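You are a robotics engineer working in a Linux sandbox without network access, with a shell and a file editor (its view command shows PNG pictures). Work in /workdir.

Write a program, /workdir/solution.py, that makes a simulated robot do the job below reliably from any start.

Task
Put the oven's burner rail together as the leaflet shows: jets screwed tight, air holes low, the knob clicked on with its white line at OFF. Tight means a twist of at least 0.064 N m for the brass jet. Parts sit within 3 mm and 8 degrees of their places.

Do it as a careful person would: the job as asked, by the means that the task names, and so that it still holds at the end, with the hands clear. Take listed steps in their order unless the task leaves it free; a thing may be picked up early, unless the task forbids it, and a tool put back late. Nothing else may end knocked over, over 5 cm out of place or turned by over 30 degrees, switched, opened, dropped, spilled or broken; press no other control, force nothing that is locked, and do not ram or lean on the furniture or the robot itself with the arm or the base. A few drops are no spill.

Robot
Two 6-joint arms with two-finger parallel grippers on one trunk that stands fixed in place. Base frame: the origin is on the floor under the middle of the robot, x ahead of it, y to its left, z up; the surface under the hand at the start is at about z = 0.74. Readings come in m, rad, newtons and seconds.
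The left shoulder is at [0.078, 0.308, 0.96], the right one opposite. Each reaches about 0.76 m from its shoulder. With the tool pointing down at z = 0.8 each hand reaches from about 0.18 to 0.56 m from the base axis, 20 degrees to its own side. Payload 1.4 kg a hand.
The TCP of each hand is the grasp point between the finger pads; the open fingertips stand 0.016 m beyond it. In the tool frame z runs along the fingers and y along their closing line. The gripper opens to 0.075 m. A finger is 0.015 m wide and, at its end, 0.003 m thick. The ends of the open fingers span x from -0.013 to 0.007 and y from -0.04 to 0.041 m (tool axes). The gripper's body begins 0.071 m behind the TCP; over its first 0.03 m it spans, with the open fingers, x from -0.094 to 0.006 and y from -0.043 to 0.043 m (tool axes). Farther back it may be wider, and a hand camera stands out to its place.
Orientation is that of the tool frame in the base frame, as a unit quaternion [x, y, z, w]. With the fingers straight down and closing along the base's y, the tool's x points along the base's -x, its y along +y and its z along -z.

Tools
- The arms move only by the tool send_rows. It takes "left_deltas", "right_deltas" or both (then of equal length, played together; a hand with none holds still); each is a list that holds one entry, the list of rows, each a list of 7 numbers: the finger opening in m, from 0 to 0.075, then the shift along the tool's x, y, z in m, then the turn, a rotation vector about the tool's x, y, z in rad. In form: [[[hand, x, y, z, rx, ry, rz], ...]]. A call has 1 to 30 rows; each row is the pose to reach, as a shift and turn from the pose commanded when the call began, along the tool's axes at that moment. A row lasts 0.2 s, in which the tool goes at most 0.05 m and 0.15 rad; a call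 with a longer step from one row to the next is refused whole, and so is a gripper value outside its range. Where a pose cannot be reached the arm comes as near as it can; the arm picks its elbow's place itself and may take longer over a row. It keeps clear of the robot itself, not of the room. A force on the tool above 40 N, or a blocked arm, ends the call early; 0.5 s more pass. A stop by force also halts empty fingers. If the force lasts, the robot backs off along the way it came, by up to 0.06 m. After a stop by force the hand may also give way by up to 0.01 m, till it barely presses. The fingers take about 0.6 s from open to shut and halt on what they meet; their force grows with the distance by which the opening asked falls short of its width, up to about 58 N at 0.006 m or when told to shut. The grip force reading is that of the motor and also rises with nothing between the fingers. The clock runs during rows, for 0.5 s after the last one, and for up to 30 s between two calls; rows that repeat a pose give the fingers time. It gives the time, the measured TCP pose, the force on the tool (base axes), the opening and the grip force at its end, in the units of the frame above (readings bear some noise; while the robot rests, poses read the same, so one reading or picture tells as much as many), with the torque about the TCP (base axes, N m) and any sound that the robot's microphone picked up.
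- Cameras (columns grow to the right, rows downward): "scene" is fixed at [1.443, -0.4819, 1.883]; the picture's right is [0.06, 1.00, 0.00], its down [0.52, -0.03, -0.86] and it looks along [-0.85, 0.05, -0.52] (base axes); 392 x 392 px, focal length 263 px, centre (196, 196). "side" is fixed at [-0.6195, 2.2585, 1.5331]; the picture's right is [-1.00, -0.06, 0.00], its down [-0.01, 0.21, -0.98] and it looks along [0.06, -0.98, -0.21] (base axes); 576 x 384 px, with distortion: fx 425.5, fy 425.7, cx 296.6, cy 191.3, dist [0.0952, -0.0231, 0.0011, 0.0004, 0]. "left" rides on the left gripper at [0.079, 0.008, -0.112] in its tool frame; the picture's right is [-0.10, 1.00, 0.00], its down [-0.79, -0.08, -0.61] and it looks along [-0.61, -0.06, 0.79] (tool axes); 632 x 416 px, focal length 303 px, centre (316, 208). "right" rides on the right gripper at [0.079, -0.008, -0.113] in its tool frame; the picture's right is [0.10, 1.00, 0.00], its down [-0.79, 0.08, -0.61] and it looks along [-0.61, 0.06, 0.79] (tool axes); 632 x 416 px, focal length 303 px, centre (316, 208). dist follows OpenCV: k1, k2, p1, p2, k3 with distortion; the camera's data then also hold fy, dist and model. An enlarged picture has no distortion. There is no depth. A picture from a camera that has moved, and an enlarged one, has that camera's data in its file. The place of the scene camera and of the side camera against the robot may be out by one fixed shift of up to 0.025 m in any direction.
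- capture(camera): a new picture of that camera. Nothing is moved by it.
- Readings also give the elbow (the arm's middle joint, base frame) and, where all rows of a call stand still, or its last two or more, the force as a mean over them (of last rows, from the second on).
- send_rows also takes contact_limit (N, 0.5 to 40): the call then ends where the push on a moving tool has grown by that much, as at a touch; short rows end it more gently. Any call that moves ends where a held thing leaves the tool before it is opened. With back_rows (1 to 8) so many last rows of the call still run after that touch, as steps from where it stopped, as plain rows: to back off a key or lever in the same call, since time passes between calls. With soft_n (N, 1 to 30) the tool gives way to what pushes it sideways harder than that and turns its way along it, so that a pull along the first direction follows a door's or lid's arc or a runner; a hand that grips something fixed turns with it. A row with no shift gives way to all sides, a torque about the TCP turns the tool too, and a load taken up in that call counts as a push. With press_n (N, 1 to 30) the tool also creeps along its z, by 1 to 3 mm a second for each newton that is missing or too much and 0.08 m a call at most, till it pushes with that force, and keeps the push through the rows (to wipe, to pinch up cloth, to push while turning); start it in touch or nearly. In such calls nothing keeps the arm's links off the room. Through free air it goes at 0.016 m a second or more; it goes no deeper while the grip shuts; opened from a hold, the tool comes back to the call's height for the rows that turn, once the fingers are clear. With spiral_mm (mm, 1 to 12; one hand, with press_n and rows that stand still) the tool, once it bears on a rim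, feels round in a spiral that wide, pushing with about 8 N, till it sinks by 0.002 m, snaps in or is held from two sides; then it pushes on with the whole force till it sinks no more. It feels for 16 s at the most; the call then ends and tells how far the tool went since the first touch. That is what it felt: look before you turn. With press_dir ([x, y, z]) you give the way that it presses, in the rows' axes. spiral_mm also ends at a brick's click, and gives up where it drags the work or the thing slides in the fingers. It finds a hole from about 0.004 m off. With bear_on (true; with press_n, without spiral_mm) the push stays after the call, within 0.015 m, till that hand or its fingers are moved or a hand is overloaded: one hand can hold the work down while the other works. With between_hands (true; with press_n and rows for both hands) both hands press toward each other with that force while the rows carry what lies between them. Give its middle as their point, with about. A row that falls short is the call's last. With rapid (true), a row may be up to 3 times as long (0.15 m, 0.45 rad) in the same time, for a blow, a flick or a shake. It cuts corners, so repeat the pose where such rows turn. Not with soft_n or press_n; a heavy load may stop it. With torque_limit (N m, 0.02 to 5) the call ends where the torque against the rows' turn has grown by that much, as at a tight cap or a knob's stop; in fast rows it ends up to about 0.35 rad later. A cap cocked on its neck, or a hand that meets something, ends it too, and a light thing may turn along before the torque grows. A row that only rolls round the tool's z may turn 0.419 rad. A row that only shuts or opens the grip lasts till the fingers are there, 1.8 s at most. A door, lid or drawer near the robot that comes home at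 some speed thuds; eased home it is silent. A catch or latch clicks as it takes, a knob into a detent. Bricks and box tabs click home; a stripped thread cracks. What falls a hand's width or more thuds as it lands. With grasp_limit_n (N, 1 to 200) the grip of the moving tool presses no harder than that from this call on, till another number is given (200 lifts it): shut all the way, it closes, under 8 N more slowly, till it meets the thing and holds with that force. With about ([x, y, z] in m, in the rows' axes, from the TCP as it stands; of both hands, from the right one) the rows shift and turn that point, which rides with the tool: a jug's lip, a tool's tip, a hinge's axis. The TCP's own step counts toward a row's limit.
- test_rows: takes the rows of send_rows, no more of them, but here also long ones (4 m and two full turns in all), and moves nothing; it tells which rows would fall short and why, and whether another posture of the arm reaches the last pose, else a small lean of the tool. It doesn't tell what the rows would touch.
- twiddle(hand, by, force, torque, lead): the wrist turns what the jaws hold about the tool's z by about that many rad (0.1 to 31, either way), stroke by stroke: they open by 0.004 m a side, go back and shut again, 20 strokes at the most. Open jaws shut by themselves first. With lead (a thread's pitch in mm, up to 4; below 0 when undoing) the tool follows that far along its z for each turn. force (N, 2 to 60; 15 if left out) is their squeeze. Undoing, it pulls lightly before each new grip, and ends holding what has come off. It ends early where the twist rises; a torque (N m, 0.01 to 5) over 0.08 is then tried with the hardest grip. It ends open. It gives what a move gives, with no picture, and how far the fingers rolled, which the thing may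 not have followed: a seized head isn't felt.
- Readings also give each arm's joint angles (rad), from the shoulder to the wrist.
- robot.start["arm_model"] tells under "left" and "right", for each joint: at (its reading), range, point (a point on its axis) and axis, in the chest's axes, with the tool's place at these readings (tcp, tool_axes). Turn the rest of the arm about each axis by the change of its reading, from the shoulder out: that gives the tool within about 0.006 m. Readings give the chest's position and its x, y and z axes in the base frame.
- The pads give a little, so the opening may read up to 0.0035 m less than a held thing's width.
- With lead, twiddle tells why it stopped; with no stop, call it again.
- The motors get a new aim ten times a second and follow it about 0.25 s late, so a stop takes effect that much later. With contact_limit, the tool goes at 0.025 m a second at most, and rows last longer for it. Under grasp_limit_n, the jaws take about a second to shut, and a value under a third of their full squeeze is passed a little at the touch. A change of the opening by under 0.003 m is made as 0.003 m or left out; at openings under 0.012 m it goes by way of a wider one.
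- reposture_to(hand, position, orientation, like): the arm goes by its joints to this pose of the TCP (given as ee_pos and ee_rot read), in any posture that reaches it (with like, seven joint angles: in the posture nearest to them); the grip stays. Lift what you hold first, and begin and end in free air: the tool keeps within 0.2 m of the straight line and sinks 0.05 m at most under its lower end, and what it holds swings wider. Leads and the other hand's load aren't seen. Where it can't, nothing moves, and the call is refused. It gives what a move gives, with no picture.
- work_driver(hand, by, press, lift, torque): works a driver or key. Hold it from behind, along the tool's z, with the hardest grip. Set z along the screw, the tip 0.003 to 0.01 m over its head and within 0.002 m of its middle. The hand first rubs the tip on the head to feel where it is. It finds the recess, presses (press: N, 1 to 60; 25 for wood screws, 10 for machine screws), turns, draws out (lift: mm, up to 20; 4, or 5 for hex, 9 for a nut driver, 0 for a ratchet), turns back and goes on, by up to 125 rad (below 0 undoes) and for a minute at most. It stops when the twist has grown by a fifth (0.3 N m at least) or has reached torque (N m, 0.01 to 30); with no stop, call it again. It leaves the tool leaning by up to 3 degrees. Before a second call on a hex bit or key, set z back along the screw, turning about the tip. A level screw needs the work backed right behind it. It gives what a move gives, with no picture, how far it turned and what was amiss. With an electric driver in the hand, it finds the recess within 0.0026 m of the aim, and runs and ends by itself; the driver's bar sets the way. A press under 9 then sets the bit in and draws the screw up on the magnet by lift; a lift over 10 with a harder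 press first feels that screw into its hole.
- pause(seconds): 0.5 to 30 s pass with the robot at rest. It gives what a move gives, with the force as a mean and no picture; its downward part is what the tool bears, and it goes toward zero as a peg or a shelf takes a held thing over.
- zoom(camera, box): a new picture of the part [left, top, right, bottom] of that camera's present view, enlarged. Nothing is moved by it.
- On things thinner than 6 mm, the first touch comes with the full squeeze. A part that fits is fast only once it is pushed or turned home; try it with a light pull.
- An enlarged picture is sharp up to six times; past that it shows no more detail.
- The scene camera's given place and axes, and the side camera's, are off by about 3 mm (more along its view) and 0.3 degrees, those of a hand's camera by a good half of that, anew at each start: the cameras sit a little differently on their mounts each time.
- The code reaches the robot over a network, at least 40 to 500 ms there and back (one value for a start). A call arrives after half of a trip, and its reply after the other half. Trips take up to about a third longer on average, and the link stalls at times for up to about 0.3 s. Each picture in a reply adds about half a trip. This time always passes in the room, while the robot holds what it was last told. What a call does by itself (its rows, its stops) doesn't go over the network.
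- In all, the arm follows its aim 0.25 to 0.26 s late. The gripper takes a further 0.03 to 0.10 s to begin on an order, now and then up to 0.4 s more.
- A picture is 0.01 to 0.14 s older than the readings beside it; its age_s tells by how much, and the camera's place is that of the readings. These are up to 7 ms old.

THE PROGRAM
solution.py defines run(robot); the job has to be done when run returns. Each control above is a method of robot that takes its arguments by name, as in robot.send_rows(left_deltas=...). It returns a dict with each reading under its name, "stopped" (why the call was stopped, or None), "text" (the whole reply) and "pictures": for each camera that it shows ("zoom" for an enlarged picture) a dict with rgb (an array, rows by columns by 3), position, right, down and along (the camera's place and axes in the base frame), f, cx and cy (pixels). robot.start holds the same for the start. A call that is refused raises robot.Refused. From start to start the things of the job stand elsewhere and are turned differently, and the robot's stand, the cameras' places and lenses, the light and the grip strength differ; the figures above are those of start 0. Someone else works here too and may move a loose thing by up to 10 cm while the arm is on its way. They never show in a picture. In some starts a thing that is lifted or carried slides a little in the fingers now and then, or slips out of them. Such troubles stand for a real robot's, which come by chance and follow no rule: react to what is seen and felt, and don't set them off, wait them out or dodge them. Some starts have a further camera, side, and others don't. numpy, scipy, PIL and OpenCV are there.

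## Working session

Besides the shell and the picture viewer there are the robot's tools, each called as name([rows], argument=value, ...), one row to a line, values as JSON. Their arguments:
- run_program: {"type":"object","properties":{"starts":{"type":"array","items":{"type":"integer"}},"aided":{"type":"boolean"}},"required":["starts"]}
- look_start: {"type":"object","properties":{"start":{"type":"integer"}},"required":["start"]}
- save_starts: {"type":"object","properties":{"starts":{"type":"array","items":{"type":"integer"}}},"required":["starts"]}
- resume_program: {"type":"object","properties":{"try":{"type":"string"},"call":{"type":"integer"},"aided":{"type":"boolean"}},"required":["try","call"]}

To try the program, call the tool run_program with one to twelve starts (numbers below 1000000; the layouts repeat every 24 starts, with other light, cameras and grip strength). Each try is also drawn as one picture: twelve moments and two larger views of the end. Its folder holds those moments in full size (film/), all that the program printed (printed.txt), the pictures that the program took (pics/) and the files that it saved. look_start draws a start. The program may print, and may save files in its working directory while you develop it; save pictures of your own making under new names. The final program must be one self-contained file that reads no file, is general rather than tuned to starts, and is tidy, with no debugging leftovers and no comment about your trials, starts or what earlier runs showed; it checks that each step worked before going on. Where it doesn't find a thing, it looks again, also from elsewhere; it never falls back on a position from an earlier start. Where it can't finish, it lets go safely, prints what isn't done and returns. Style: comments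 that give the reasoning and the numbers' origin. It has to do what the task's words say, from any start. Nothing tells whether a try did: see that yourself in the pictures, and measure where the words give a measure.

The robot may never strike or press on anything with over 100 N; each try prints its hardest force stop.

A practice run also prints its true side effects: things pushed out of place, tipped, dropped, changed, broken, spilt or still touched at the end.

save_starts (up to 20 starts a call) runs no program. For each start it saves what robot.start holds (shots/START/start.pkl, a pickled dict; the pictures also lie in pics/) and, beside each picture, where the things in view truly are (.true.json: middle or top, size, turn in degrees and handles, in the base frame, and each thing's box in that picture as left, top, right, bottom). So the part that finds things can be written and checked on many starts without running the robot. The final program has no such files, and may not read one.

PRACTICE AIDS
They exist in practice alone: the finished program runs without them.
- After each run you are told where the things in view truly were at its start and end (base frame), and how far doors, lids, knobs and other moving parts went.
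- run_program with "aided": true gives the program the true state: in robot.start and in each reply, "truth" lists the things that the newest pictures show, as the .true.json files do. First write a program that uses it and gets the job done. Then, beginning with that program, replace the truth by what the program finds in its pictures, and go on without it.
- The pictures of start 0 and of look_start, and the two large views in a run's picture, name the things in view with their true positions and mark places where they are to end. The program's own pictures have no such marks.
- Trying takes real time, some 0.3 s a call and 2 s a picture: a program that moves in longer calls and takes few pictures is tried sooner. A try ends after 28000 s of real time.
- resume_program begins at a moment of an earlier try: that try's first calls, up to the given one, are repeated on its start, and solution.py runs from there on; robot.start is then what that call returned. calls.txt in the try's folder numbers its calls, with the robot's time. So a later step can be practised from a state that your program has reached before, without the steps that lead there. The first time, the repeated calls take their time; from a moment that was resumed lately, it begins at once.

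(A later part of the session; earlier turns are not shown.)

```bash
cd /workdir; cat src/g_scout.py
```

```text
# ---------------------------------------------------------------------------- finding things

GOOD = 0.5   # a thing that is there matches by 0.6 to 0.9, a wrong one by 0.4 at the most
RESTING = spread_of(np.array([12, 12, 4]), np.array([1.5, 1.5, 5]))


class Scout:
    """Keeps the world up to date from the pictures of a hand that stands still."""

    def __init__(self, world):
        self.world, self.calibration = world, world.calibration
        self.trail = {}   # where a part of each shape was last seen before it went missing

    def missing(self):
        return [shape for shape, count in KIT.items() if sum(part.shape is shape for part in self.world.parts) < count]

    def forget(self, part):
        self.trail[part.shape] = part.mid
        if part in self.world.parts:
            self.world.parts.remove(part)

    def find_rail(self, view):
        """The rail from scratch: the long yellow patch gives its line, the outline tells which way round."""
        best = Fit(None)
        for u in blobs(view, "brass", [], (0.1, 0.3)):
            X = view.on_plane(u, TABLE + 0.03)
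            along = heading(np.linalg.eigh(np.cov(X.T))[1][:, -1])
            for flip in (0, np.pi):
                axes = [turn(UP * (along + flip + a)) for a in np.arange(-12, 13, 3) * DEG]
                guesses = [Pose(X.mean(0) - R @ (0, 0.03, 0.03), R) for R in axes]
                found = locate([view], RAIL, guesses, spread_of(np.array([40, 40, 12]), 3.5), 0.08)
                best = max(best, found, key=lambda f: f.match)
        return best

    def sight_rail(self, arm, views, held=()):
        """The rail's pose as these views show it, or None. The calibration learns from it, which
        moves the hand's true pose; the views and the result are moved along."""
        rail, seen, others = self.world.rail, Fit(None), [*self.world.things(RAIL), *held]
        if rail is not None:
            if len(views[0].outline(RAIL, rail, others)[0]) * 7 * views[0].pixel_size(rail.p) < 0.4:
                return None   # too little of its edges is in view
            rough = arm.side not in self.calibration.sighted
            guesses = [rail.nudged(np.r_[0, 0, 0, 0, 0, a * DEG]) for a in ((0, -3, 3, -6, 6, -9, 9) if rough else (0, -2, 2))]
            seen = locate(views, RAIL, guesses, spread_of(30 if rough else 10, 3), 0.06 if rough else 0.025, others)
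        if seen.match < GOOD:
            seen = self.find_rail(views[0])
        DEBUG('rail', seen)
        if seen.match < GOOD:
            return None
        before = arm.pose
        self.calibration.observe(arm, seen)
        change = arm.pose @ before.inv()
        for view in views:
            view.eye, view.hand = change @ view.eye, change @ view.hand
        for part in self.world.parts:
            if part.seat:
                part.pose = part.seat.pose(self.world.rail)
        return change @ seen.pose

    def read_mark(self, view, part):
        """The outline doesn't tell where a tube's air holes or the knob's white line are; the mark does."""
        part.count(mark_vote(view, part.shape, part.pose))
        DEBUG('vote', part, part.votes)
        if part.votes < 0:
            part.pose, part.votes = part.pose @ part.shape.flip, -part.votes

    def check(self, arm, part, view=None):
        """Whether a resting part is still about where it was; its pose is measured anew. Without
        a view, or if that leaves a doubt, an enlarged picture decides."""
        close = view is None
        view = view or arm.look(part.mid, part.shape.size + 0.02)
        turns = [0] if part.shape.round and abs(elevation(part.pose)) > 75 * DEG else [0, -8, 8, -16, 16]
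        guesses = [part.pose.swung(UP * a * DEG, part.mid) for a in turns]
        found = locate([view], part.shape, guesses, RESTING, 0.02, self.world.things(part))
        DEBUG('check', part, found, close)
        if found.match < GOOD:
            return not close and self.check(arm, part)
        part.pose = found.pose
        if close:
            self.read_mark(view, part)
        return True

    def identify(self, view, guesses):
        """Add the part that matches best, given lists of guesses by shape, if it is a missing one."""
        fits = [(locate([view], shape, poses, RESTING, 0.02, self.world.things()), shape) for shape, poses in guesses]
        found, shape = max(fits, key=lambda entry: entry[0].match * (entry[0].count > 25))
        part = Part(shape, found.pose)
        DEBUG('identify', part, found)
        # The same thing is seen up to 25 mm apart from two sides.
        twin = any(other.shape is shape and np.linalg.norm(other.mid - part.mid) < 0.025 for other in self.world.parts)
        if found.match > GOOD and shape in self.missing() and not twin:
            self.world.parts.append(part)
            self.read_mark(view, part)

    def discover(self, arm, view, thorough):
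        """Take a close look at whatever may be a missing part. If thorough, it may have fallen over."""
        def examine(u, shapes, height=None):
            if set(shapes) & set(self.missing()):
                guesses = []
                for shape in shapes:
                    spot = view.on_plane(u, TABLE + (height or shape.height))
                    floor = self.world.floor(spot)
                    spot = np.r_[view.on_plane(u, floor + (height or shape.height))[:2], floor]
                    rests = shape.rests if (thorough or shape is JET) and height else shape.rests[:1]
                    guesses += [(shape, lying_at(shape, [rest], spot)) for rest in rests]
                self.identify(arm.look(guesses[0][1][0] @ shapes[0].mid, shapes[0].size + 0.025), guesses)

        for u in mouths(view, self.world.things(), 0.8 if thorough else 0.9):
            examine(u, TUBES)
        for colour, shapes, least in (("red", [KNOB], 18), ("brass", [SMALL_HEAD, JET], 10), ("grey", [LARGE_HEAD], 40)):
            for u in blobs(view, colour, self.world.things(), (least * MM, 85 * MM)):
                examine(u.mean(0), shapes, 0.015)
        # What colour doesn't show, such as a tube on its side, is sought by its outline alone.
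        for shape in self.missing() if thorough else []:
            if shape in self.trail:
                spot = np.r_[self.trail[shape][:2], TABLE]
                for offset in ((0, 0), (0.07, 0.07), (0.07, -0.07), (-0.07, 0.07), (-0.07, -0.07)):
                    poses = lying_at(shape, shape.rests[:2], spot + np.r_[offset, 0])
                    if shape in self.missing() and view.open_to(poses[0].p[None]).all():
                        found = locate([view], shape, poses, spread_of(np.array([50, 50, 8]), 4), 0.05, self.world.things())
                        if found.match > 0.7 * GOOD:
                            examine(view.pixels(found.pose @ shape.mid), [shape], 0.012)

    def scan(self, arm, thorough=False):
        """Bring all that a whole picture shows up to date; gives that picture."""
        view = arm.look()
        self.sight_rail(arm, [view])
        if arm.side in self.calibration.sighted:
            for part in [part for part in self.world.parts if not part.seat]:
                skin = part.pose @ part.shape.skin
                if np.linalg.norm(part.mid - view.eye.p) < 0.36 and view.open_to(skin, self.world.things(part)).mean() > 0.85:
                    if not self.check(arm, part, view):
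                        self.forget(part)
            self.discover(arm, view, thorough)
        return view

    def measure_hold(self, view, hold):
        """Measure how a part lies in the fingers. It can shift along them and pivot about their closing line."""
        spread = spread_of(np.array([4, 2, 4]), np.array([1.5, 4, 1.5]), view.hand.R)
        fits = {a: locate([view], hold.shape, [view.hand @ hold.pose.swung(EY * a * DEG, PAD)], spread, 0.013)
                for a in (0, -8, 8, -16, 16, -26, 26)}
        # Reflections on a short part can mimic a pivot, so one has to match clearly better.
        found = fits[max(fits, key=lambda a: fits[a].match - 0.005 * abs(a))]
        DEBUG('hold', hold, view.hand.inv() @ found.pose, found)
        if found.match < 0.8 * GOOD:
            raise Mishap(f"the {hold.shape.name} doesn't show in the fingers")
        hold.pose = view.hand.inv() @ found.pose
        hold.part.count(mark_vote(view, hold.shape, found.pose))

    def measure_seat(self, arm, seat, hold=None):
        """The pose that a part has when put on its seat, as seen from here; gives the close view too."""
        top = self.world.rail @ seat.foot + UP * seat.guide
        far = np.linalg.norm(arm.pose @ hold.pose @ hold.shape.mid - top) if hold else 0
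        focus = (top + arm.pose @ hold.pose @ hold.shape.mid) / 2 if hold else self.world.rail @ (seat.foot + seat.shape.mid)
        views, held = [arm.look(), arm.look(focus, seat.shape.size + far / 2 + 0.008)], []
        if hold:
            self.measure_hold(views[1], hold)
            held = [(hold.shape, arm.pose @ hold.pose)]
        rail = self.sight_rail(arm, views, held)
        held = [(hold.shape, arm.pose @ hold.pose)] if hold else []
        if rail is None:
            # A tilted hand may see no more than the bar's end: too little to find the rail, enough to place it.
            found = fit(views, RAIL, self.world.rail, spread_of(4, 1), 8 * MM, [*held, *self.world.things(RAIL)])
            DEBUG('rail', found)
            if found.match < 0.8 * GOOD:
                raise Mishap("the rail doesn't show")
            rail = found.pose
        target = rail @ Pose(seat.foot)
        if seat.base:
            # What the part goes onto is measured itself: a tube has play on its jet, and its mouth is far above the rail.
            base = seat.base.pose(rail)
            others = [*held, *self.world.things(seat.base.part)[1:]]
            found = fit(views[::-1], seat.base.shape, base, spread_of(0.7, 0.7), 2 * MM, others)
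            DEBUG('base', found, base)
            if found.match > 0.7 * GOOD:
                target = Pose(found.pose @ (base.inv() @ target.p), target.R)
        return target, views[1]
```

```bash
cd /workdir; cat src/h_job.py; cat dev/dbg.py dev/rec.py dev/mk.sh
```

```text
# ---------------------------------------------------------------------------- the job

# Hand poses as (x, y, z, azimuth, tilt). From the surveys the two cameras cover all the table in reach.
PARK = {"left": (0.23, 0.50, 0.97, 0, 0), "right": (0.27, -0.42, 0.97, 0, 0)}
SURVEY = {"left": [(0.41, 0.26, 0.96, 0, 0.22), (0.47, 0.36, 0.96, 0, 0.35), (0.34, 0.33, 0.96, 0, 0.1), (0.26, 0.33, 0.96, 0, 0)],
          "right": [(0.41, -0.05, 0.96, 0.15, 0.22), (0.45, -0.14, 0.96, 0.15, 0.35), (0.34, -0.08, 0.96, 0.15, 0.1), (0.26, -0.08, 0.96, 0.15, 0)]}
CARRY_GRIP = 40     # N
SCREW_GRIP = 38     # N; the pads then slip on a jet at 0.2 to 0.6 N m, which its thread bears
TWIST = 0.15        # N m beyond the wrist's friction: over twice the 0.064 that counts as tight
THREAD = 3.8 * MM   # how far a jet sinks in its three turns
SOCKET = 10 * MM    # how far a tube reaches into a burner head
MISSES = 3          # after so many vain visits to its seat, a part is set down and taken anew
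PATIENCE = 30       # steps for one seat; it takes 2 to 7 when all goes well


class Job:
    def __init__(self, robot):
        self.robot, self.world = robot, World(Calibration())
        self.arms = [Arm(robot, side, self.world.calibration) for side in ("left", "right")]
        self.planner, self.scout = Planner(self.world, self.arms), Scout(self.world)
        self.hold, self.parked, self.views, self.bound_for = None, set(), [], None
        places = zip(("first", "middle", "last"), STUDS, (LONG_TUBE, SHORT_TUBE, LONG_TUBE), (LARGE_HEAD, SMALL_HEAD, LARGE_HEAD))
        jets, tubes, heads = [], [], []
        for place, stud, tube, head in places:
            jets.append(Seat(place + " jet", JET, stud + UP * THREAD, 9 * MM - THREAD, home=stud))
            tubes.append(Seat(place + " mixer tube", tube, stud, JET.height, base=jets[-1]))
            heads.append(Seat(place + " burner head", head, stud + UP * (tube.height - SOCKET), SOCKET, base=tubes[-1]))
        self.seats = [*jets, *tubes, *heads, Seat("knob", KNOB, SHAFT + UP * 7 * MM, 5.3 * MM, home=SHAFT + UP * 0.6 * MM)]

    # ------------------------------------------------------------------------ getting about

    def travel(self, arm, goal):
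        """Take a hand to a pose, once the other one is out of the way."""
        for other in self.arms:
            if other is not arm:
                self.park(other)
        self.parked.discard(arm)
        self.bound_for = arm, arm.reach(goal)
        load = self.hold.pose @ self.hold.shape.skin if self.hold else None
        arm.follow(self.planner.route(arm, goal, load))

    def park(self, arm):
        if arm not in self.parked:
            *place, azimuth, tilt = PARK[arm.side]
            arm.follow(self.planner.route(arm, Pose(place, pointing(azimuth, tilt))))
            self.parked.add(arm)

    def rise(self, arm, height):
        arm.follow(arm.straight(raised(arm, arm.pose, arm.pose.p[2] + height), 0.015))

    def survey(self, thorough=False):
        for arm in self.arms:
            for *place, azimuth, tilt in SURVEY[arm.side]:
                arm.grip = 0.075
                self.travel(arm, Pose(place, pointing(azimuth, tilt)))
                view = self.scout.scan(arm, thorough)
                if arm.side in self.world.calibration.sighted:
                    self.views.append(view)
                if thorough and not self.scout.missing():
                    return

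    def look_around(self, point, distance):
        """Take a hand to one place after another from which a point shows."""
        for arm, hand in self.planner.lookouts(point, distance):
            arm.grip = 0.075
            self.travel(arm, hand)
            yield arm

    def find_all(self):
        """Look for what is missing: round where it was last seen, then over the whole table."""
        for shape in self.scout.missing():
            if shape in self.scout.trail and shape in self.scout.missing():
                for arm in self.look_around(np.r_[self.scout.trail[shape][:2], TABLE], 0.17):
                    self.scout.scan(arm, True)
                    if shape not in self.scout.missing():
                        break
        if self.scout.missing():
            self.survey(True)
        if self.scout.missing():
            raise Mishap("not found: " + ", ".join(shape.name for shape in self.scout.missing()))

    # ------------------------------------------------------------------------ handling a part

    def fetch(self, seat):
        """Pick up a part for a seat or, if none can be got at, the part that stands nearest to one."""
        self.find_all()
        loose = [part for part in self.world.parts if not part.seat]
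        wanted = [part for part in loose if part.shape is seat.shape]
        plan = self.planner.plan(wanted, seat)
        for part in sorted(set(loose) - set(wanted), key=lambda part: min(np.linalg.norm(part.mid - w.mid) for w in wanted))[:3]:
            plan = plan or self.planner.plan([part], self.seat_for(part.shape))
        if plan is None:
            raise Mishap(f"no hand can get at the {seat.shape.name}")
        DEBUG('plan', plan[1], plan[0])
        part = plan[1].part
        if part.votes or part.shape is KNOB and elevation(part.pose) < 75 * DEG:
            return self.pick(*plan)
        for arm in self.look_around(part.mid, 0.1):
            if not self.scout.check(arm, part):
                return self.scout.forget(part)
            if part.votes:
                return
        raise Mishap(f"which way round the {part.shape.name} is doesn't show")

    def seat_for(self, shape):
        return next(seat for seat in self.seats if seat.shape is shape and not seat.part)

    def pick(self, hand, hold):
        """Grasp a part and lift it; but if the look from above it spoils the plan, leave it."""
        arm, part, planned = hold.arm, hold.part, hold.part.pose
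        arm.grip = opening_for(hold.width)
        above = clearing(hand, part)
        self.travel(arm, raised(arm, hand, hand.p[2] + above + 0.035))
        self.scout.scan(arm)
        for close in (False, True):
            if close:
                arm.settle(hand.shifted(UP * above))
                if not self.scout.check(arm, part):
                    self.scout.forget(part)
            # The hand follows the part's shift and its turn about the upright.
            shift, turned = part.mid - planned @ part.shape.mid, part.pose.minus(planned)[3:]
            hand, planned = hand.swung(UP * turned[2], part.mid - shift).shifted(shift), part.pose
            changed = part not in self.world.parts or np.linalg.norm(shift) > 0.02 or np.linalg.norm(turned) > 30 * DEG
            if changed or not self.planner.allows(arm, hand, arm.grip):
                return DEBUG('replan', shift, turned)
        arm.settle(hand, 2.5 * MM, 2.2 * MM)
        hold.pose = arm.pose.inv() @ part.pose
        self.world.parts.remove(part)
        self.hold = hold
        arm.set_grip(0, CARRY_GRIP)
        DEBUG('grip', arm)
        if abs(arm.opening - hold.width) > 5 * MM:
            self.let_go(part.pose)
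            raise Mishap(f"the fingers didn't close on the {part.shape.name} as planned")
        arm.load = part.shape.weight
        self.rise(arm, 0.025)

    def let_go(self, pose):
        """Open the fingers on a part that will rest at this pose, and lift them clear."""
        arm, part = self.hold.arm, self.hold.part
        part.pose, width, self.hold = pose, self.hold.width, None
        self.world.parts.append(part)
        arm.load = 0.0
        arm.set_grip(opening_for(width))
        self.rise(arm, clearing(arm.pose, part) + 0.01)
        return part

    def set_down(self):
        """Put the held part on the table so that it can be taken up in a better way."""
        hold, arm, seat = self.hold, self.hold.arm, self.seat_for(self.hold.shape)
        _, hand, then = self.planner.setting(hold, seat, arm.pose.p)
        if hand is None:
            raise Mishap(f"no place to set the {hold.shape.name} down")
        DEBUG('set', hand, then)
        self.travel(arm, hand.shifted(UP * 0.03))
        arm.settle(hand.shifted(UP * 0.02))
        planned = hand @ hold.pose
        self.scout.measure_hold(arm.look(arm.pose @ hold.pose @ hold.shape.mid, hold.shape.size + 0.012), hold)
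        # If it has pivoted in the fingers, the hand makes up for that as far as it can.
        better = planned @ hold.pose.inv()
        hand = better if self.planner.allows(arm, better, opening_for(hold.width)) else hand
        lowest = min((hand @ hold.pose @ hold.shape.skin)[:, 2].min(), (hand @ TIPS)[:, 2].min())
        arm.press([(hand.shifted(UP * (TABLE + gap * MM - lowest)), push) for gap, push in ((12, 0), (4, 0), (-1, 0.5))])
        DEBUG('at', arm, hand)
        part = self.let_go(then.pose)
        seat.misses = 0
        if not self.scout.check(arm, part):
            self.scout.forget(part)

    def mount(self, seat, hand):
        """Lower the held part onto its seat by sight, and let go once it is seen to be on."""
        hold, arm = self.hold, self.hold.arm
        spin = Pose(R=self.world.rail.R.T @ hand.R @ hold.pose.R)
        self.travel(arm, hand.shifted(UP * (seat.guide + 0.025)))
        for gap in (0.022, 0.007):
            arm.settle(hand.shifted(UP * (seat.guide + gap)))
            target, _ = self.scout.measure_seat(arm, seat, hold)
            hand = target @ spin @ hold.pose.inv()
            if np.linalg.norm((hand.p - arm.pose.p)[:2]) > 0.025 or not self.planner.allows(arm, hand, opening_for(hold.width)):
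                raise Mishap(f"the way to the {seat.name}'s seat has changed")
        if hold.part.votes <= 0:
            seat.misses = MISSES
            raise Mishap(f"the {seat.name} may be the wrong way round")
        seat.misses += 1
        for _ in range(3):
            arm.settle(hand.shifted(UP * (seat.guide + 0.005)), 1.2 * MM)
            # Down into the chamfer, then a light push, and only then the rest of the way.
            arm.press([(hand.shifted(UP * (seat.guide * share + gap * MM)), push)
                       for share, gap, push in ((1, 1, 0), (1, -2, 0), (1, -2, 1.5), (1, -2, 3), (0.5, -1, 3), (0, 0, 3))])
            DEBUG('at', arm, hand)
            target, _ = self.scout.measure_seat(arm, seat, hold)
            hand = target @ spin @ hold.pose.inv()
            off = (arm.pose @ hold.pose).p - target.p
            DEBUG('seated', seat, off)
            if off[2] < min(0.55 * seat.guide, 6 * MM) and np.hypot(*off[:2]) < 3 * MM:
                break
            if not self.planner.allows(arm, hand, opening_for(hold.width)):
                raise Mishap(f"the {seat.name} has slipped in the fingers")
            self.rise(arm, max(seat.guide - off[2], 0) + 0.006)
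        else:
            raise Mishap(f"the {seat.name} didn't go on")
        if seat.shape is KNOB:
            # It may be on without a click having been heard, so whatever happens it is let go, not pulled at.
            with contextlib.suppress(Mishap):
                self.click_on(hand)
        seat.done = seat.shape is not JET
        seat.part, hold.part.seat = hold.part, seat
        self.let_go(seat.pose(self.world.rail))
        self.confirm(seat, arm)

    def click_on(self, hand):
        """The knob's spring clip takes at 18 to 28 N; the push grows until it does."""
        arm, arm.snapped = self.hold.arm, False
        for force in (18, 24, 30, 34):
            if not arm.snapped:
                arm.press([(hand, force * share) for share in (0.4, 0.8, 1)])
                DEBUG('at', arm, hand)

    def standing(self, seat, arm):
        """Where a seat's part is put on, and how far above that it is; None unless it sits squarely there."""
        try:
            target, view = self.scout.measure_seat(arm, seat)
        except Mishap:
            return None
        spread = spread_of(np.array([2, 2, 4]), np.array([3, 3, 4]))
        found = locate([view], seat.shape, [target], spread, 0.012, self.world.things(seat.part)[1:])
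        DEBUG('standing', seat, found, target)
        off = found.pose.minus(target)
        seat.part.count(mark_vote(view, seat.shape, found.pose))
        highest = (seat.home - seat.foot)[2] * seat.done + (2.5 if seat.shape is JET or seat.shape is KNOB else 3.5) * MM
        square = np.hypot(*off[:2]) < 3 * MM and off[2] < highest and np.hypot(*off[3:5]) < 8 * DEG
        return (target.p, off[2]) if found.match > 0.8 * GOOD and square and seat.part.votes > 0 else None

    def confirm(self, seat, arm=None):
        """Make sure that a seat's part sits right. It counts as loose again only if three views agree."""
        arms = itertools.chain([arm] if arm else [], self.look_around(seat.part.mid, 0.1))
        for arm in itertools.islice(arms, 3):
            if seen := self.standing(seat, arm):
                return seen
        part, seat.part, seat.done = seat.part, None, False
        part.seat = None
        if not arm or not self.scout.check(arm, part):
            self.scout.forget(part)
        raise Mishap(f"the {seat.name} doesn't sit right")

    def aligned(self, seat, arm, hands):
        """Hand poses about a jet, corrected by sight. The arm's error differs along the stroke,
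        so the jet is measured from both ends and the middle."""
        marks, sights = [len(hands) - 1, len(hands) // 2, 0], []
        for k in marks:
            self.travel(arm, hands[k].shifted(UP * 0.025))
            seen = self.standing(seat, arm)
            if not seen:
                self.confirm(seat)
                raise Mishap(f"the {seat.name} doesn't show from where it is to be turned")
            sights.append((arm.q, arm.pose.inv() @ seen[0]))
        errors = [arm.pose_at(q) @ point - self.world.rail @ seat.foot for q, point in sights]
        DEBUG('errors', errors)
        shifts = np.vander(np.arange(len(hands)), 3) @ np.polyfit(marks, errors, 2)
        return [hand.shifted(shift) for hand, shift in zip(hands, shifts)]

    def screw(self, seat):
        """Turn a jet stroke by stroke until it stops one stroke and, gripped anew, the next at its start."""
        arm, hands = self.planner.strokes(seat)
        DEBUG('strokes', arm, hands)
        arm.grip = opening = opening_for(2 * JET.radius)
        hands = self.aligned(seat, arm, hands)
        forth, start = [arm.reach(hand) for hand in hands], hands[0]
        trim, stopped, tight = np.zeros(3), False, False
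        # The thread takes three turns; five allow for strokes that slip.
        for _ in range(int(5 * 2 * np.pi / STROKE_STEP / (len(hands) - 1)) + 2):
            off = arm.pose.p - start.p
            if np.hypot(*off[:2]) > 4.5 * MM or abs(off[2]) > 3.5 * MM:
                arm.settle(start, 3 * MM, 3 * MM)
            arm.set_grip(0, SCREW_GRIP)
            DEBUG('stroke0', arm, start)
            if abs(arm.opening - 2 * JET.radius) > 4 * MM:
                arm.set_grip(opening)
                break
            # Unless it bears down, the wandering arm may lift the jet off before the thread has caught.
            before, stopped = stopped, arm.follow(forth[1:], push=2.5, torque_limit=TWIST)
            reached = np.argmin(np.linalg.norm(forth - arm.q, axis=1))
            DEBUG('stroke1', arm, hands[reached], stopped, int(reached))
            arm.set_grip(opening)
            if tight := before and stopped and reached <= 3:
                break
            arm.follow([arm.reach(hands[k].shifted(trim + UP * min(k, 3) * MM)) for k in range(reached, -1, -1)])
            # The way back ends about as far off each time, so that is allowed for.
            trim = np.clip(trim + 0.6 * (start.p - arm.pose.p), -8 * MM, 8 * MM)
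        self.rise(arm, 0.03)
        _, height = self.confirm(seat, arm)
        if not tight or height > -0.4 * THREAD:
            raise Mishap(f"the {seat.name} isn't down and tight")
        seat.done = True

    # ------------------------------------------------------------------------ the whole

    def step(self, seat):
        if self.hold:
            cost, hand = self.planner.mounting(self.hold, seat) if self.hold.shape is seat.shape else (np.inf, None)
            return self.mount(seat, hand) if np.isfinite(cost) and seat.misses < MISSES and not seat.part else self.set_down()
        return self.screw(seat) if seat.part else self.fetch(seat)

    def recover(self):
        """After a mishap: shun its pose, note a part that has left the fingers, and get the hands clear."""
        if self.bound_for:
            self.planner.troubled.append(self.bound_for)
        if self.hold and self.hold.arm.opening < self.hold.width - 5 * MM:
            self.hold.part.pose = self.hold.arm.pose @ self.hold.pose
            self.scout.forget(self.hold.part)
            self.hold.arm.load, self.hold = 0.0, None
        for arm in self.arms:
            if arm not in self.parked:
                with contextlib.suppress(Mishap):
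                    if not self.hold and arm.grip == 0:
                        arm.set_grip(min(arm.opening + SPARE, 0.075))
                    self.rise(arm, float(np.clip(TABLE + 0.2 - arm.pose.p[2], 0, 0.035)))

    def take_stock(self):
        self.survey()
        self.find_all()
        self.world.carve(self.views)

    def inspect(self):
        """See that the finished rail is whole. A head at its height vouches for the tube under it."""
        for seat in self.seats[-4:]:
            try:
                self.confirm(seat)
            except Mishap:
                if seat.base and not seat.part:
                    self.confirm(seat.base)
                raise

    def run(self):
        """Take the next open step until none is left. Gives the last mishap if one step fails too often."""
        tries, inspected = collections.Counter(), False
        while not inspected:
            seat = next((seat for seat in self.seats if not seat.done), None)
            tries[seat] += 1
            try:
                if self.world.table is None:
                    self.take_stock()
                elif seat:
                    self.step(seat)
                else:
                    self.inspect()
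                    inspected = True
                if tries[seat] > PATIENCE and not inspected:
                    raise Mishap("no way was found")
            except Mishap as mishap:
                DEBUG('mishap', mishap)
                self.recover()
                if tries[seat] > PATIENCE:
                    return mishap
        return None

    def withdraw(self):
        """Put down what is still held, and take both hands out of the way."""
        with contextlib.suppress(Mishap):
            if self.hold:
                self.set_down()
        with contextlib.suppress(Mishap):
            if self.hold:   # with no better place for it, it is lowered onto whatever lies below
                arm, pose = self.hold.arm, self.hold.arm.pose @ self.hold.pose
                drop = (pose @ self.hold.shape.skin)[:, 2].min() - self.world.floor(pose.p)
                arm.follow(arm.straight(arm.pose.shifted(-UP * drop)), contact_limit=10)
        with contextlib.suppress(Mishap):
            if self.hold:
                self.let_go(self.hold.arm.pose @ self.hold.pose)
        for arm in self.arms:
            with contextlib.suppress(Mishap):
                self.park(arm)


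def run(robot):
    job = Job(robot)
    trouble = job.run()
    job.withdraw()
    if trouble:
        undone = ", ".join(seat.name for seat in job.seats if not seat.done) or "the last look over the rail"
        print(f"Stopped: {trouble}. Not done: {undone}.")
    else:
        print("The burner rail is put together.")

import time as _time, traceback as _tb
class Halt(Exception): pass
def STOP(): raise Halt()
OUT=[]; _t0=_time.time()
def sn(shape): return ''.join(w[:2] for w in shape.name.split())
def mm(v): return np.round(np.asarray(v)*1e3,1).tolist()
def e6(e): return '%s %s'%(mm(e[:3]),np.round(np.degrees(e[3:]),1).tolist())
def hp(h): return '%s az%.0f t%.0f'%(mm(h.p),np.degrees(heading(-np.cross(h.R[:,1],-UP))),tilt_of(h)/DEG)
def tru(shape,mid):
    T=[t for l in LOG[-3:] if l[2] for t in l[2].get('truth',[]) if t['name']==shape.name]
    if not T: return ''
    t=min(T,key=lambda t:np.linalg.norm(t['centre']-mid)); return 'true%s y%.0f t%.0f'%(mm(t['centre']),t['yaw'],t.get('tilt',-1))
def extra(r): return [l for l in r['text'].split('\n') if l and not l.startswith(('left_','right_','chest','time','stops so far')) and 'joints allow' not in l]
def DEBUG(k,*a):
    if k=='rail': s='%.2f n%d'%(a[0].match,a[0].count)
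    elif k=='vote': s='%s %d'%(sn(a[0].shape),a[1])
    elif k in('check','identify'):
        m=a[1].pose@a[0].shape.mid; s='%s %.2f n%d %s el%.0f %s %s'%(sn(a[0].shape),a[1].match,a[1].count,mm(m),elevation(a[1].pose)/DEG,a[2:] or '',tru(a[0].shape,m))
    elif k=='hold': s='%.2f change %s at %s'%(a[2].match,e6(a[1].minus(a[0].pose)),mm(a[1].p))
    elif k=='base': s='%.2f %s'%(a[0].match,e6(a[0].pose.minus(a[1])))
    elif k=='plan': s='%s %s %s w%.0f'%(a[0].arm.side,sn(a[0].shape),hp(a[1]),a[0].width*1e3)
    elif k in('at','stroke0','stroke1'): s='%s F%s T%s op%.1f %s %s'%(e6(a[0].pose.minus(a[1])),a[0].force.tolist(),a[0].reply[a[0].side+'_torque'],a[0].opening*1e3,a[2:] or '',extra(a[0].reply) or '')
    elif k=='settle':
        A=a[0]; J=A.kin.forward(a[2])[1]; g=-J[2]/STIFFNESS; e=A.kin.inverse(A.read)-a[2]+A.trim
        s='%s w%.2f op%.0f'%(mm(A.pose.p-a[1].p),A.load+g@e/(g@g),A.opening*1e3)
    elif k=='grip': s='%.1f %s'%(a[0].opening*1e3,a[0].reply[a[0].side+'_gripper_force'])
    elif k=='set': s='%s el%.0f'%(hp(a[0]),elevation(a[1].pose)/DEG)
    elif k=='seated': s='%s %s'%(a[0].name,mm(a[1]))
    elif k=='standing': s='%s %.2f %s %s'%(a[0].name,a[1].match,e6(a[1].pose.minus(a[2])),tru(a[0].shape,a[1].pose.p))
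    elif k=='strokes': s='%s %s .. %s'%(a[0].side,hp(a[1][0]),hp(a[1][-1]))
    elif k=='errors': s=str(mm(a[0]))
    else: s=' '.join(map(str,a))
    t=next((l[2]['time'] for l in LOG[::-1] if l[2] and 'time' in l[2]),0)
    OUT.append('%d %.0fs %s %s'%(ncalls(),t,k,s.replace(', ',',')))
    if k=='mishap':
        DEBUG.n+=1
        if DEBUG.n>MAXMISHAPS: STOP()
DEBUG.n=0; MAXMISHAPS=9
_run=run
def run(robot):
    robot=Rec(robot)
    try: main(robot)
    except Halt: print('halt at',ncalls())
    except Exception: OUT.append(_tb.format_exc()); print('CRASH',_tb.format_exc()[-300:])
    finally:
        dump(); open('dbg.txt','w').write('\n'.join(OUT)+'\n'); print('mishaps',DEBUG.n,'wall %.0f'%(_time.time()-_t0))
def main(robot): _run(robot)
class Live(BaseException): pass
def upto(robot):
    """replays the job as far as the log goes and hands it over"""
    job=Job(robot); real=robot._r
    class Trap:
        def __getattr__(s,n):
            def g(**kw): raise Live()
            return g
    robot._r=Trap()
    try: job.run()
    except Live: pass
    robot._r=real; OUT.clear(); return job

import pickle as _pk, os as _os
LOG=[]
class Rec:
    """logs all calls; with /workdir/replay.txt ('run N') the first N calls are answered from that run's log"""
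    def __init__(s,robot):
        s._r=robot; s.start=robot.start; s.Refused=robot.Refused; s.old=[]
        if 'arm_model' not in robot.start or _os.path.exists('/workdir/replay.txt'):
            run,n=open('/workdir/replay.txt').read().split()
            L=_pk.load(open('/workdir/runs/'+run+'/log.pkl','rb')); s.start=L[0][2]
            s.old=[l for l in L if l[0] not in('note','start')][:int(n)]
        LOG.append(('start',{},s.start))
    def __getattr__(s,n):
        f=getattr(s._r,n)
        def g(**kw):
            if s.old:
                k,kw0,r=s.old.pop(0); assert k==n,('replay differs',ncalls(),k,n); kw=kw0
                if not s.old: print('--- live from call',ncalls()+1)
            else: r=f(**kw)
            LOG.append((n,kw,r)); return r
        return g
def note(*a): LOG.append(('note',a,None))
def ncalls(): return sum(1 for l in LOG if l[0] not in('note','start'))
def dump(): _pk.dump(LOG,open('log.pkl','wb'))
np.set_printoptions(linewidth=200,suppress=True,precision=1)
def show(e): return '%s mm %s deg'%(e[:3]*1e3,np.degrees(e[3:]))
cd /workdir; cat src/*.py dev/rec.py dev/dbg.py $1 > solution.py; python3 -c "import solution"
```

```bash
cd /workdir; cp -r src /tmp/src_pre032; cat dev/t8.py dev/t9.py dev/t11.py dev/replay.py dev/off.py dev/ed.py dev/s.sh dev/v.sh; ls -la /tmp/*.pkl; ls runs | tail -20; du -sh runs
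```

```text
# collect all measure_hold views of a run (old sources) into a pickle
import sys,pickle,glob
out=[]
for run in sys.argv[1:]:
    src=open('/workdir/runs/%s/solution.py'%run).read(); G={'__name__':'m'}; exec(src,G)
    class End(BaseException): pass
    class Play:
        class Refused(Exception): pass
        def __init__(s):
            L=pickle.load(open('/workdir/runs/'+run+'/log.pkl','rb')); s.start=L[0][2]; s.old=[l for l in L if l[0] not in('note','start')]; G['LOG'].append(L[0])
        def __getattr__(s,n):
            def g(**kw):
                if not s.old: raise End()
                l=s.old.pop(0); assert l[0]==n; G['LOG'].append(l); return l[2]
            return g
    S=G['Scout']; old=S.measure_hold
    def mh(self,view,hold):
        if not hasattr(hold,'first'): hold.first=hold.pose
        T=lambda p:(p.p,p.R)
        out.append((run,G['ncalls'](),hold.shape.name,dict(rgb=view.rgb,f=view.f,cx=view.centre[0]+.5,cy=view.centre[1]+.5),T(view.eye),T(view.hand),view.opening,T(hold.first)))
        old(self,view,hold)
    S.measure_hold=mh; G['MAXMISHAPS']=99
    try: G['main'](Play())
    except (End,AssertionError) as e: print(run,repr(e),G['ncalls']())
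pickle.dump(out,open('/tmp/holds_%s.pkl'%sys.argv[1],'wb'))
exec(open('/workdir/dev/off.py').read())
H=[h for f in sorted(glob.glob('/tmp/holds_*.pkl')) for h in pickle.load(open(f,'rb'))]
SH={s.name:s for s in KIT}
def V(h): return View(h[3],Pose(*h[4]),Pose(*h[5]),h[6])
if __name__=='__main__':
  ims=[]
  for h in H:
    if h[2]!=sys.argv[1]: continue
    v=V(h); first=Pose(*h[7]); sh=SH[h[2]]; o=''
    spread=spread_of(np.array([4,2,4]),np.array([1.5,4,1.5]),v.hand.R); best=None
    for a in (-25,-15,-7,0,7,15,25):
        f=locate([v],sh,[v.hand@first.swung(EY*a*DEG,PAD)],spread,0.013)
        e=(v.hand.inv()@f.pose).minus(first); o+=' %3.0f:%.2f'%(e[4]/DEG,f.match)
        if a==0: ims.append(draw(v,[(sh,f.pose)],'%s:%d'%(h[0][-2:],h[1]))); e0=e
    print(h[0][-2:],h[1],o,e0[:3]*1e3)
  sheet(ims[:12],4,0.55,'/tmp/a.png')
# replay a run with its own sources, without planning cost where possible; keeps every sight of the rail and every check
import sys,pickle,glob
run,last=sys.argv[1],int(sys.argv[2]); out=[]
src=open('/workdir/runs/%s/solution.py'%run).read(); G={'__name__':'m'}; exec(src,G)
class End(BaseException): pass
class Play:
    class Refused(Exception): pass
    def __init__(s):
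        L=pickle.load(open('/workdir/runs/'+run+'/log.pkl','rb')); s.start=L[0][2]; s.old=[l for l in L if l[0] not in('note','start')][:last]; G['LOG'].append(L[0])
    def __getattr__(s,n):
        def g(**kw):
            if not s.old: raise End()
            l=s.old.pop(0); assert l[0]==n; G['LOG'].append(l); return l[2]
        return g
T=lambda p:(p.p,p.R)
V=lambda view:(dict(rgb=view.rgb,f=view.f,cx=view.centre[0]+.5,cy=view.centre[1]+.5),T(view.eye),T(view.hand),view.opening)
S=G['Scout']; old=S.sight_rail; oc=S.check
def sr(self,arm,views,held=()):
    if len(views)==2: out.append(('rail',run,G['ncalls'](),[V(v) for v in views],T(self.world.rail),[(s.name,T(p)) for s,p in [*self.world.things(G['RAIL']),*held]]))
    return old(self,arm,views,held)
S.sight_rail=sr
ol=G['locate']
def loc(views,shape,guesses,spread,radius,others=()):
    f=ol(views,shape,guesses,spread,radius,others)
    if 'head' in shape.name and spread is G['RESTING']: out.append(('head',run,G['ncalls'](),[V(v) for v in views],T(f.pose),shape.name,f.match))
    return f
G['locate']=loc; G['MAXMISHAPS']=99
try: G['main'](Play())
except (End,AssertionError) as e: print(run,repr(e),G['ncalls']())
pickle.dump(out,open('/tmp/sights_%s.pkl'%run,'wb'))
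# offline replay: exec after setting RUN, N; leaves job
import pickle,sys,glob,json,time
for f in sorted(glob.glob('/workdir/src/[a-h]_*.py'))+['/workdir/dev/rec.py','/workdir/dev/dbg.py']: exec(compile(open(f).read(),f,'exec'))
class End(BaseException): pass
class Play:
    class Refused(Exception): pass
    def __init__(s,run,n):
        L=pickle.load(open('/workdir/runs/'+run+'/log.pkl','rb')); s.start=L[0][2]; s.old=[l for l in L if l[0] not in('note','start')][:n]; LOG.append(L[0])
    def __getattr__(s,n):
        def g(**kw):
            if not s.old: raise End()
            l=s.old.pop(0); assert l[0]==n,(ncalls(),l[0],n); LOG.append(l); return l[2]
        return g
def replay(run,n):
    job=Job(Play(run,n))
    try: job.run()
    except (End,Halt): pass
    return job
import pickle,sys,glob,json,time
for f in sorted(glob.glob('/workdir/src/[a-h]_*.py')): exec(compile(open(f).read(),f,'exec'))
np.set_printoptions(linewidth=200,suppress=True,precision=1)
def DEBUG(*a): pass
class Fake:
    """plays whole pictures of a log; zoom by resampling"""
    def __init__(s,run):
        s.L=pickle.load(open(run+'/log.pkl','rb')); s.start=s.L[0][2]; s.nz=0
    def stops(s):
        last=s.start
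        for k,a,r in s.L[1:]:
            if k=='note': continue
            if 'left_ee_pos' in r: last=r
            if k=='capture': s.pic=r['pictures'][a['camera']]; yield a['camera'],last
    def capture(s,camera): return {'pictures':{camera:s.pic}}
    def zoom(s,camera,box):
        s.nz+=1
        p=s.pic;l,t,r,b=box;k=632/(r-l)
        im=cv2.resize(p['rgb'][t:b,l:r],None,fx=k,fy=k,interpolation=cv2.INTER_CUBIC)
        return {'pictures':{'zoom':dict(p,rgb=im,f=p['f']*k,cx=(p['cx']-l)*k,cy=(p['cy']-t)*k)}}
def truth(start):
    th={}
    for f in glob.glob(f'/workdir/shots/{start%24}/pics/*.true.json'):
        for t in json.load(open(f))['things']: th[(t['name'],tuple(t.get('centre',t.get('top'))))]=t
    return list(th.values())
def draw(view,items,txt=''):
    im=view.rgb[...,::-1].copy()
    for shape,pose in items:
        for p in view.outline(shape,pose,[(s,q) for s,q in items if q is not pose],spacing=5)[1]: cv2.circle(im,(int(p[0]*8),int(p[1]*8)),5,(0,255,0),-1,cv2.LINE_AA,3)
    im=im[::-1,::-1].copy(); cv2.putText(im,txt,(3,14),0,.5,(255,255,0),1); return im
def sheet(ims,cols,scale=1,out='/tmp/m1.png'):
    ims=[cv2.resize(i,None,fx=scale,fy=scale,interpolation=cv2.INTER_AREA) for i in ims]
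    h=max(i.shape[0] for i in ims);w=max(i.shape[1] for i in ims);M=np.zeros((-(-len(ims)//cols)*h,cols*w,3),np.uint8)
    for k,i in enumerate(ims): M[k//cols*h:k//cols*h+i.shape[0],k%cols*w:k%cols*w+i.shape[1]]=i
    cv2.imwrite(out,M)
def surveyed(st,verbose=False):
    R=Fake(f'/workdir/runs/020_start{st}'); cal=Calibration(); W=World(cal); S=Scout(W); A={s:Arm(R,s,cal) for s in('left','right')}
    views=[];o=''
    for side,last in R.stops():
        arm=A[side]; arm.take(last); v=arm.look(); F=S.sight_rail(arm,[v]); o+=' %d'%(F is not None)
        if side in cal.sighted: views.append(v)
    return R,W,A,views,o
def sub(f,a,b,n=1):
    f='/workdir/'+f; s=open(f).read(); assert s.count(a)>=1,(f,a); open(f,'w').write(s.replace(a,b) if n==0 else s.replace(a,b,n))
def between(f,a,b,new):
    f='/workdir/'+f; s=open(f).read(); i=s.index(a); j=s.index(b,i); open(f,'w').write(s[:i]+new+s[j:])
A,B,C,D,E,F,G,H=['src/'+x+'.py' for x in 'a_geom b_shapes c_view d_arm e_world f_planner g_scout h_job'.split()]
# overview: plans, mishaps, replans, sets
for r in "$@"; do echo "== $r"; grep -E ' (plan|mishap|replan|set|strokes) |Error|Traceback' /workdir/runs/$r/dbg.txt | awk '{n=$1; $1="";$2=""; if($0==l){c++}else{if(c)printf " x%d",c+1; printf "\n%s%s",n,substr($0,2,100); c=0}; l=$0} END{print ""}' | sed -e 's/\.[0-9]//g' -e 's/left/L/' -e 's/right/R/' | tail -${T:-40}; done
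# usage: v.sh run from to [exclude-regex]
awk -v a=$2 -v b=$3 '$1+0>=a && $1+0<=b || !($1 ~ /^[0-9]+$/)' /workdir/runs/$1/dbg.txt | grep -v -E " (${4:-rail|identify}) " | grep -v 'check.*False' | sed -e 's/\["[a-z]* joints allow[^"]*"\]*//' -e 's/the commanded pose is now the measured one//' | cut -c1-${W:-170}
-rw-r--r-- 1 agent agent 14206750 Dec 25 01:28 /tmp/holds_029_start50.pkl
-rw-r--r-- 1 agent agent 11838863 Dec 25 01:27 /tmp/holds_029_start55.pkl
-rw-r--r-- 1 agent agent 14995943 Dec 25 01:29 /tmp/holds_029_start57.pkl
-rw-r--r-- 1 agent agent 11049497 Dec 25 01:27 /tmp/holds_029_start59.pkl
-rw-r--r-- 1 agent agent  3157104 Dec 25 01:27 /tmp/holds_029_start62.pkl
-rw-r--r-- 1 agent agent  6314016 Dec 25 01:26 /tmp/holds_029_start65.pkl
-rw-r--r-- 1 agent agent 19732577 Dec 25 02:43 /tmp/holds_031_start59.pkl
-rw-r--r-- 1 agent agent   259400 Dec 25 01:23 /tmp/ob.pkl
-rw-r--r-- 1 agent agent     1830 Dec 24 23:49 /tmp/parts.pkl
-rw-r--r-- 1 agent agent    17788 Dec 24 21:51 /tmp/raildata.pkl
-rw-r--r-- 1 agent agent 93950838 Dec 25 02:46 /tmp/sights_031_start55.pkl
-rw-r--r-- 1 agent agent 70267938 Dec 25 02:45 /tmp/sights_031_start65.pkl
027_start62
028_start50
028_start55
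028_start57
028_start59
028_start62
028_start65
029_start50
029_start55
029_start57
029_start59
029_start62
029_start65
030_start62
031_start50
031_start55
031_start57
031_start59
031_start62
031_start65
3.3G	runs
```

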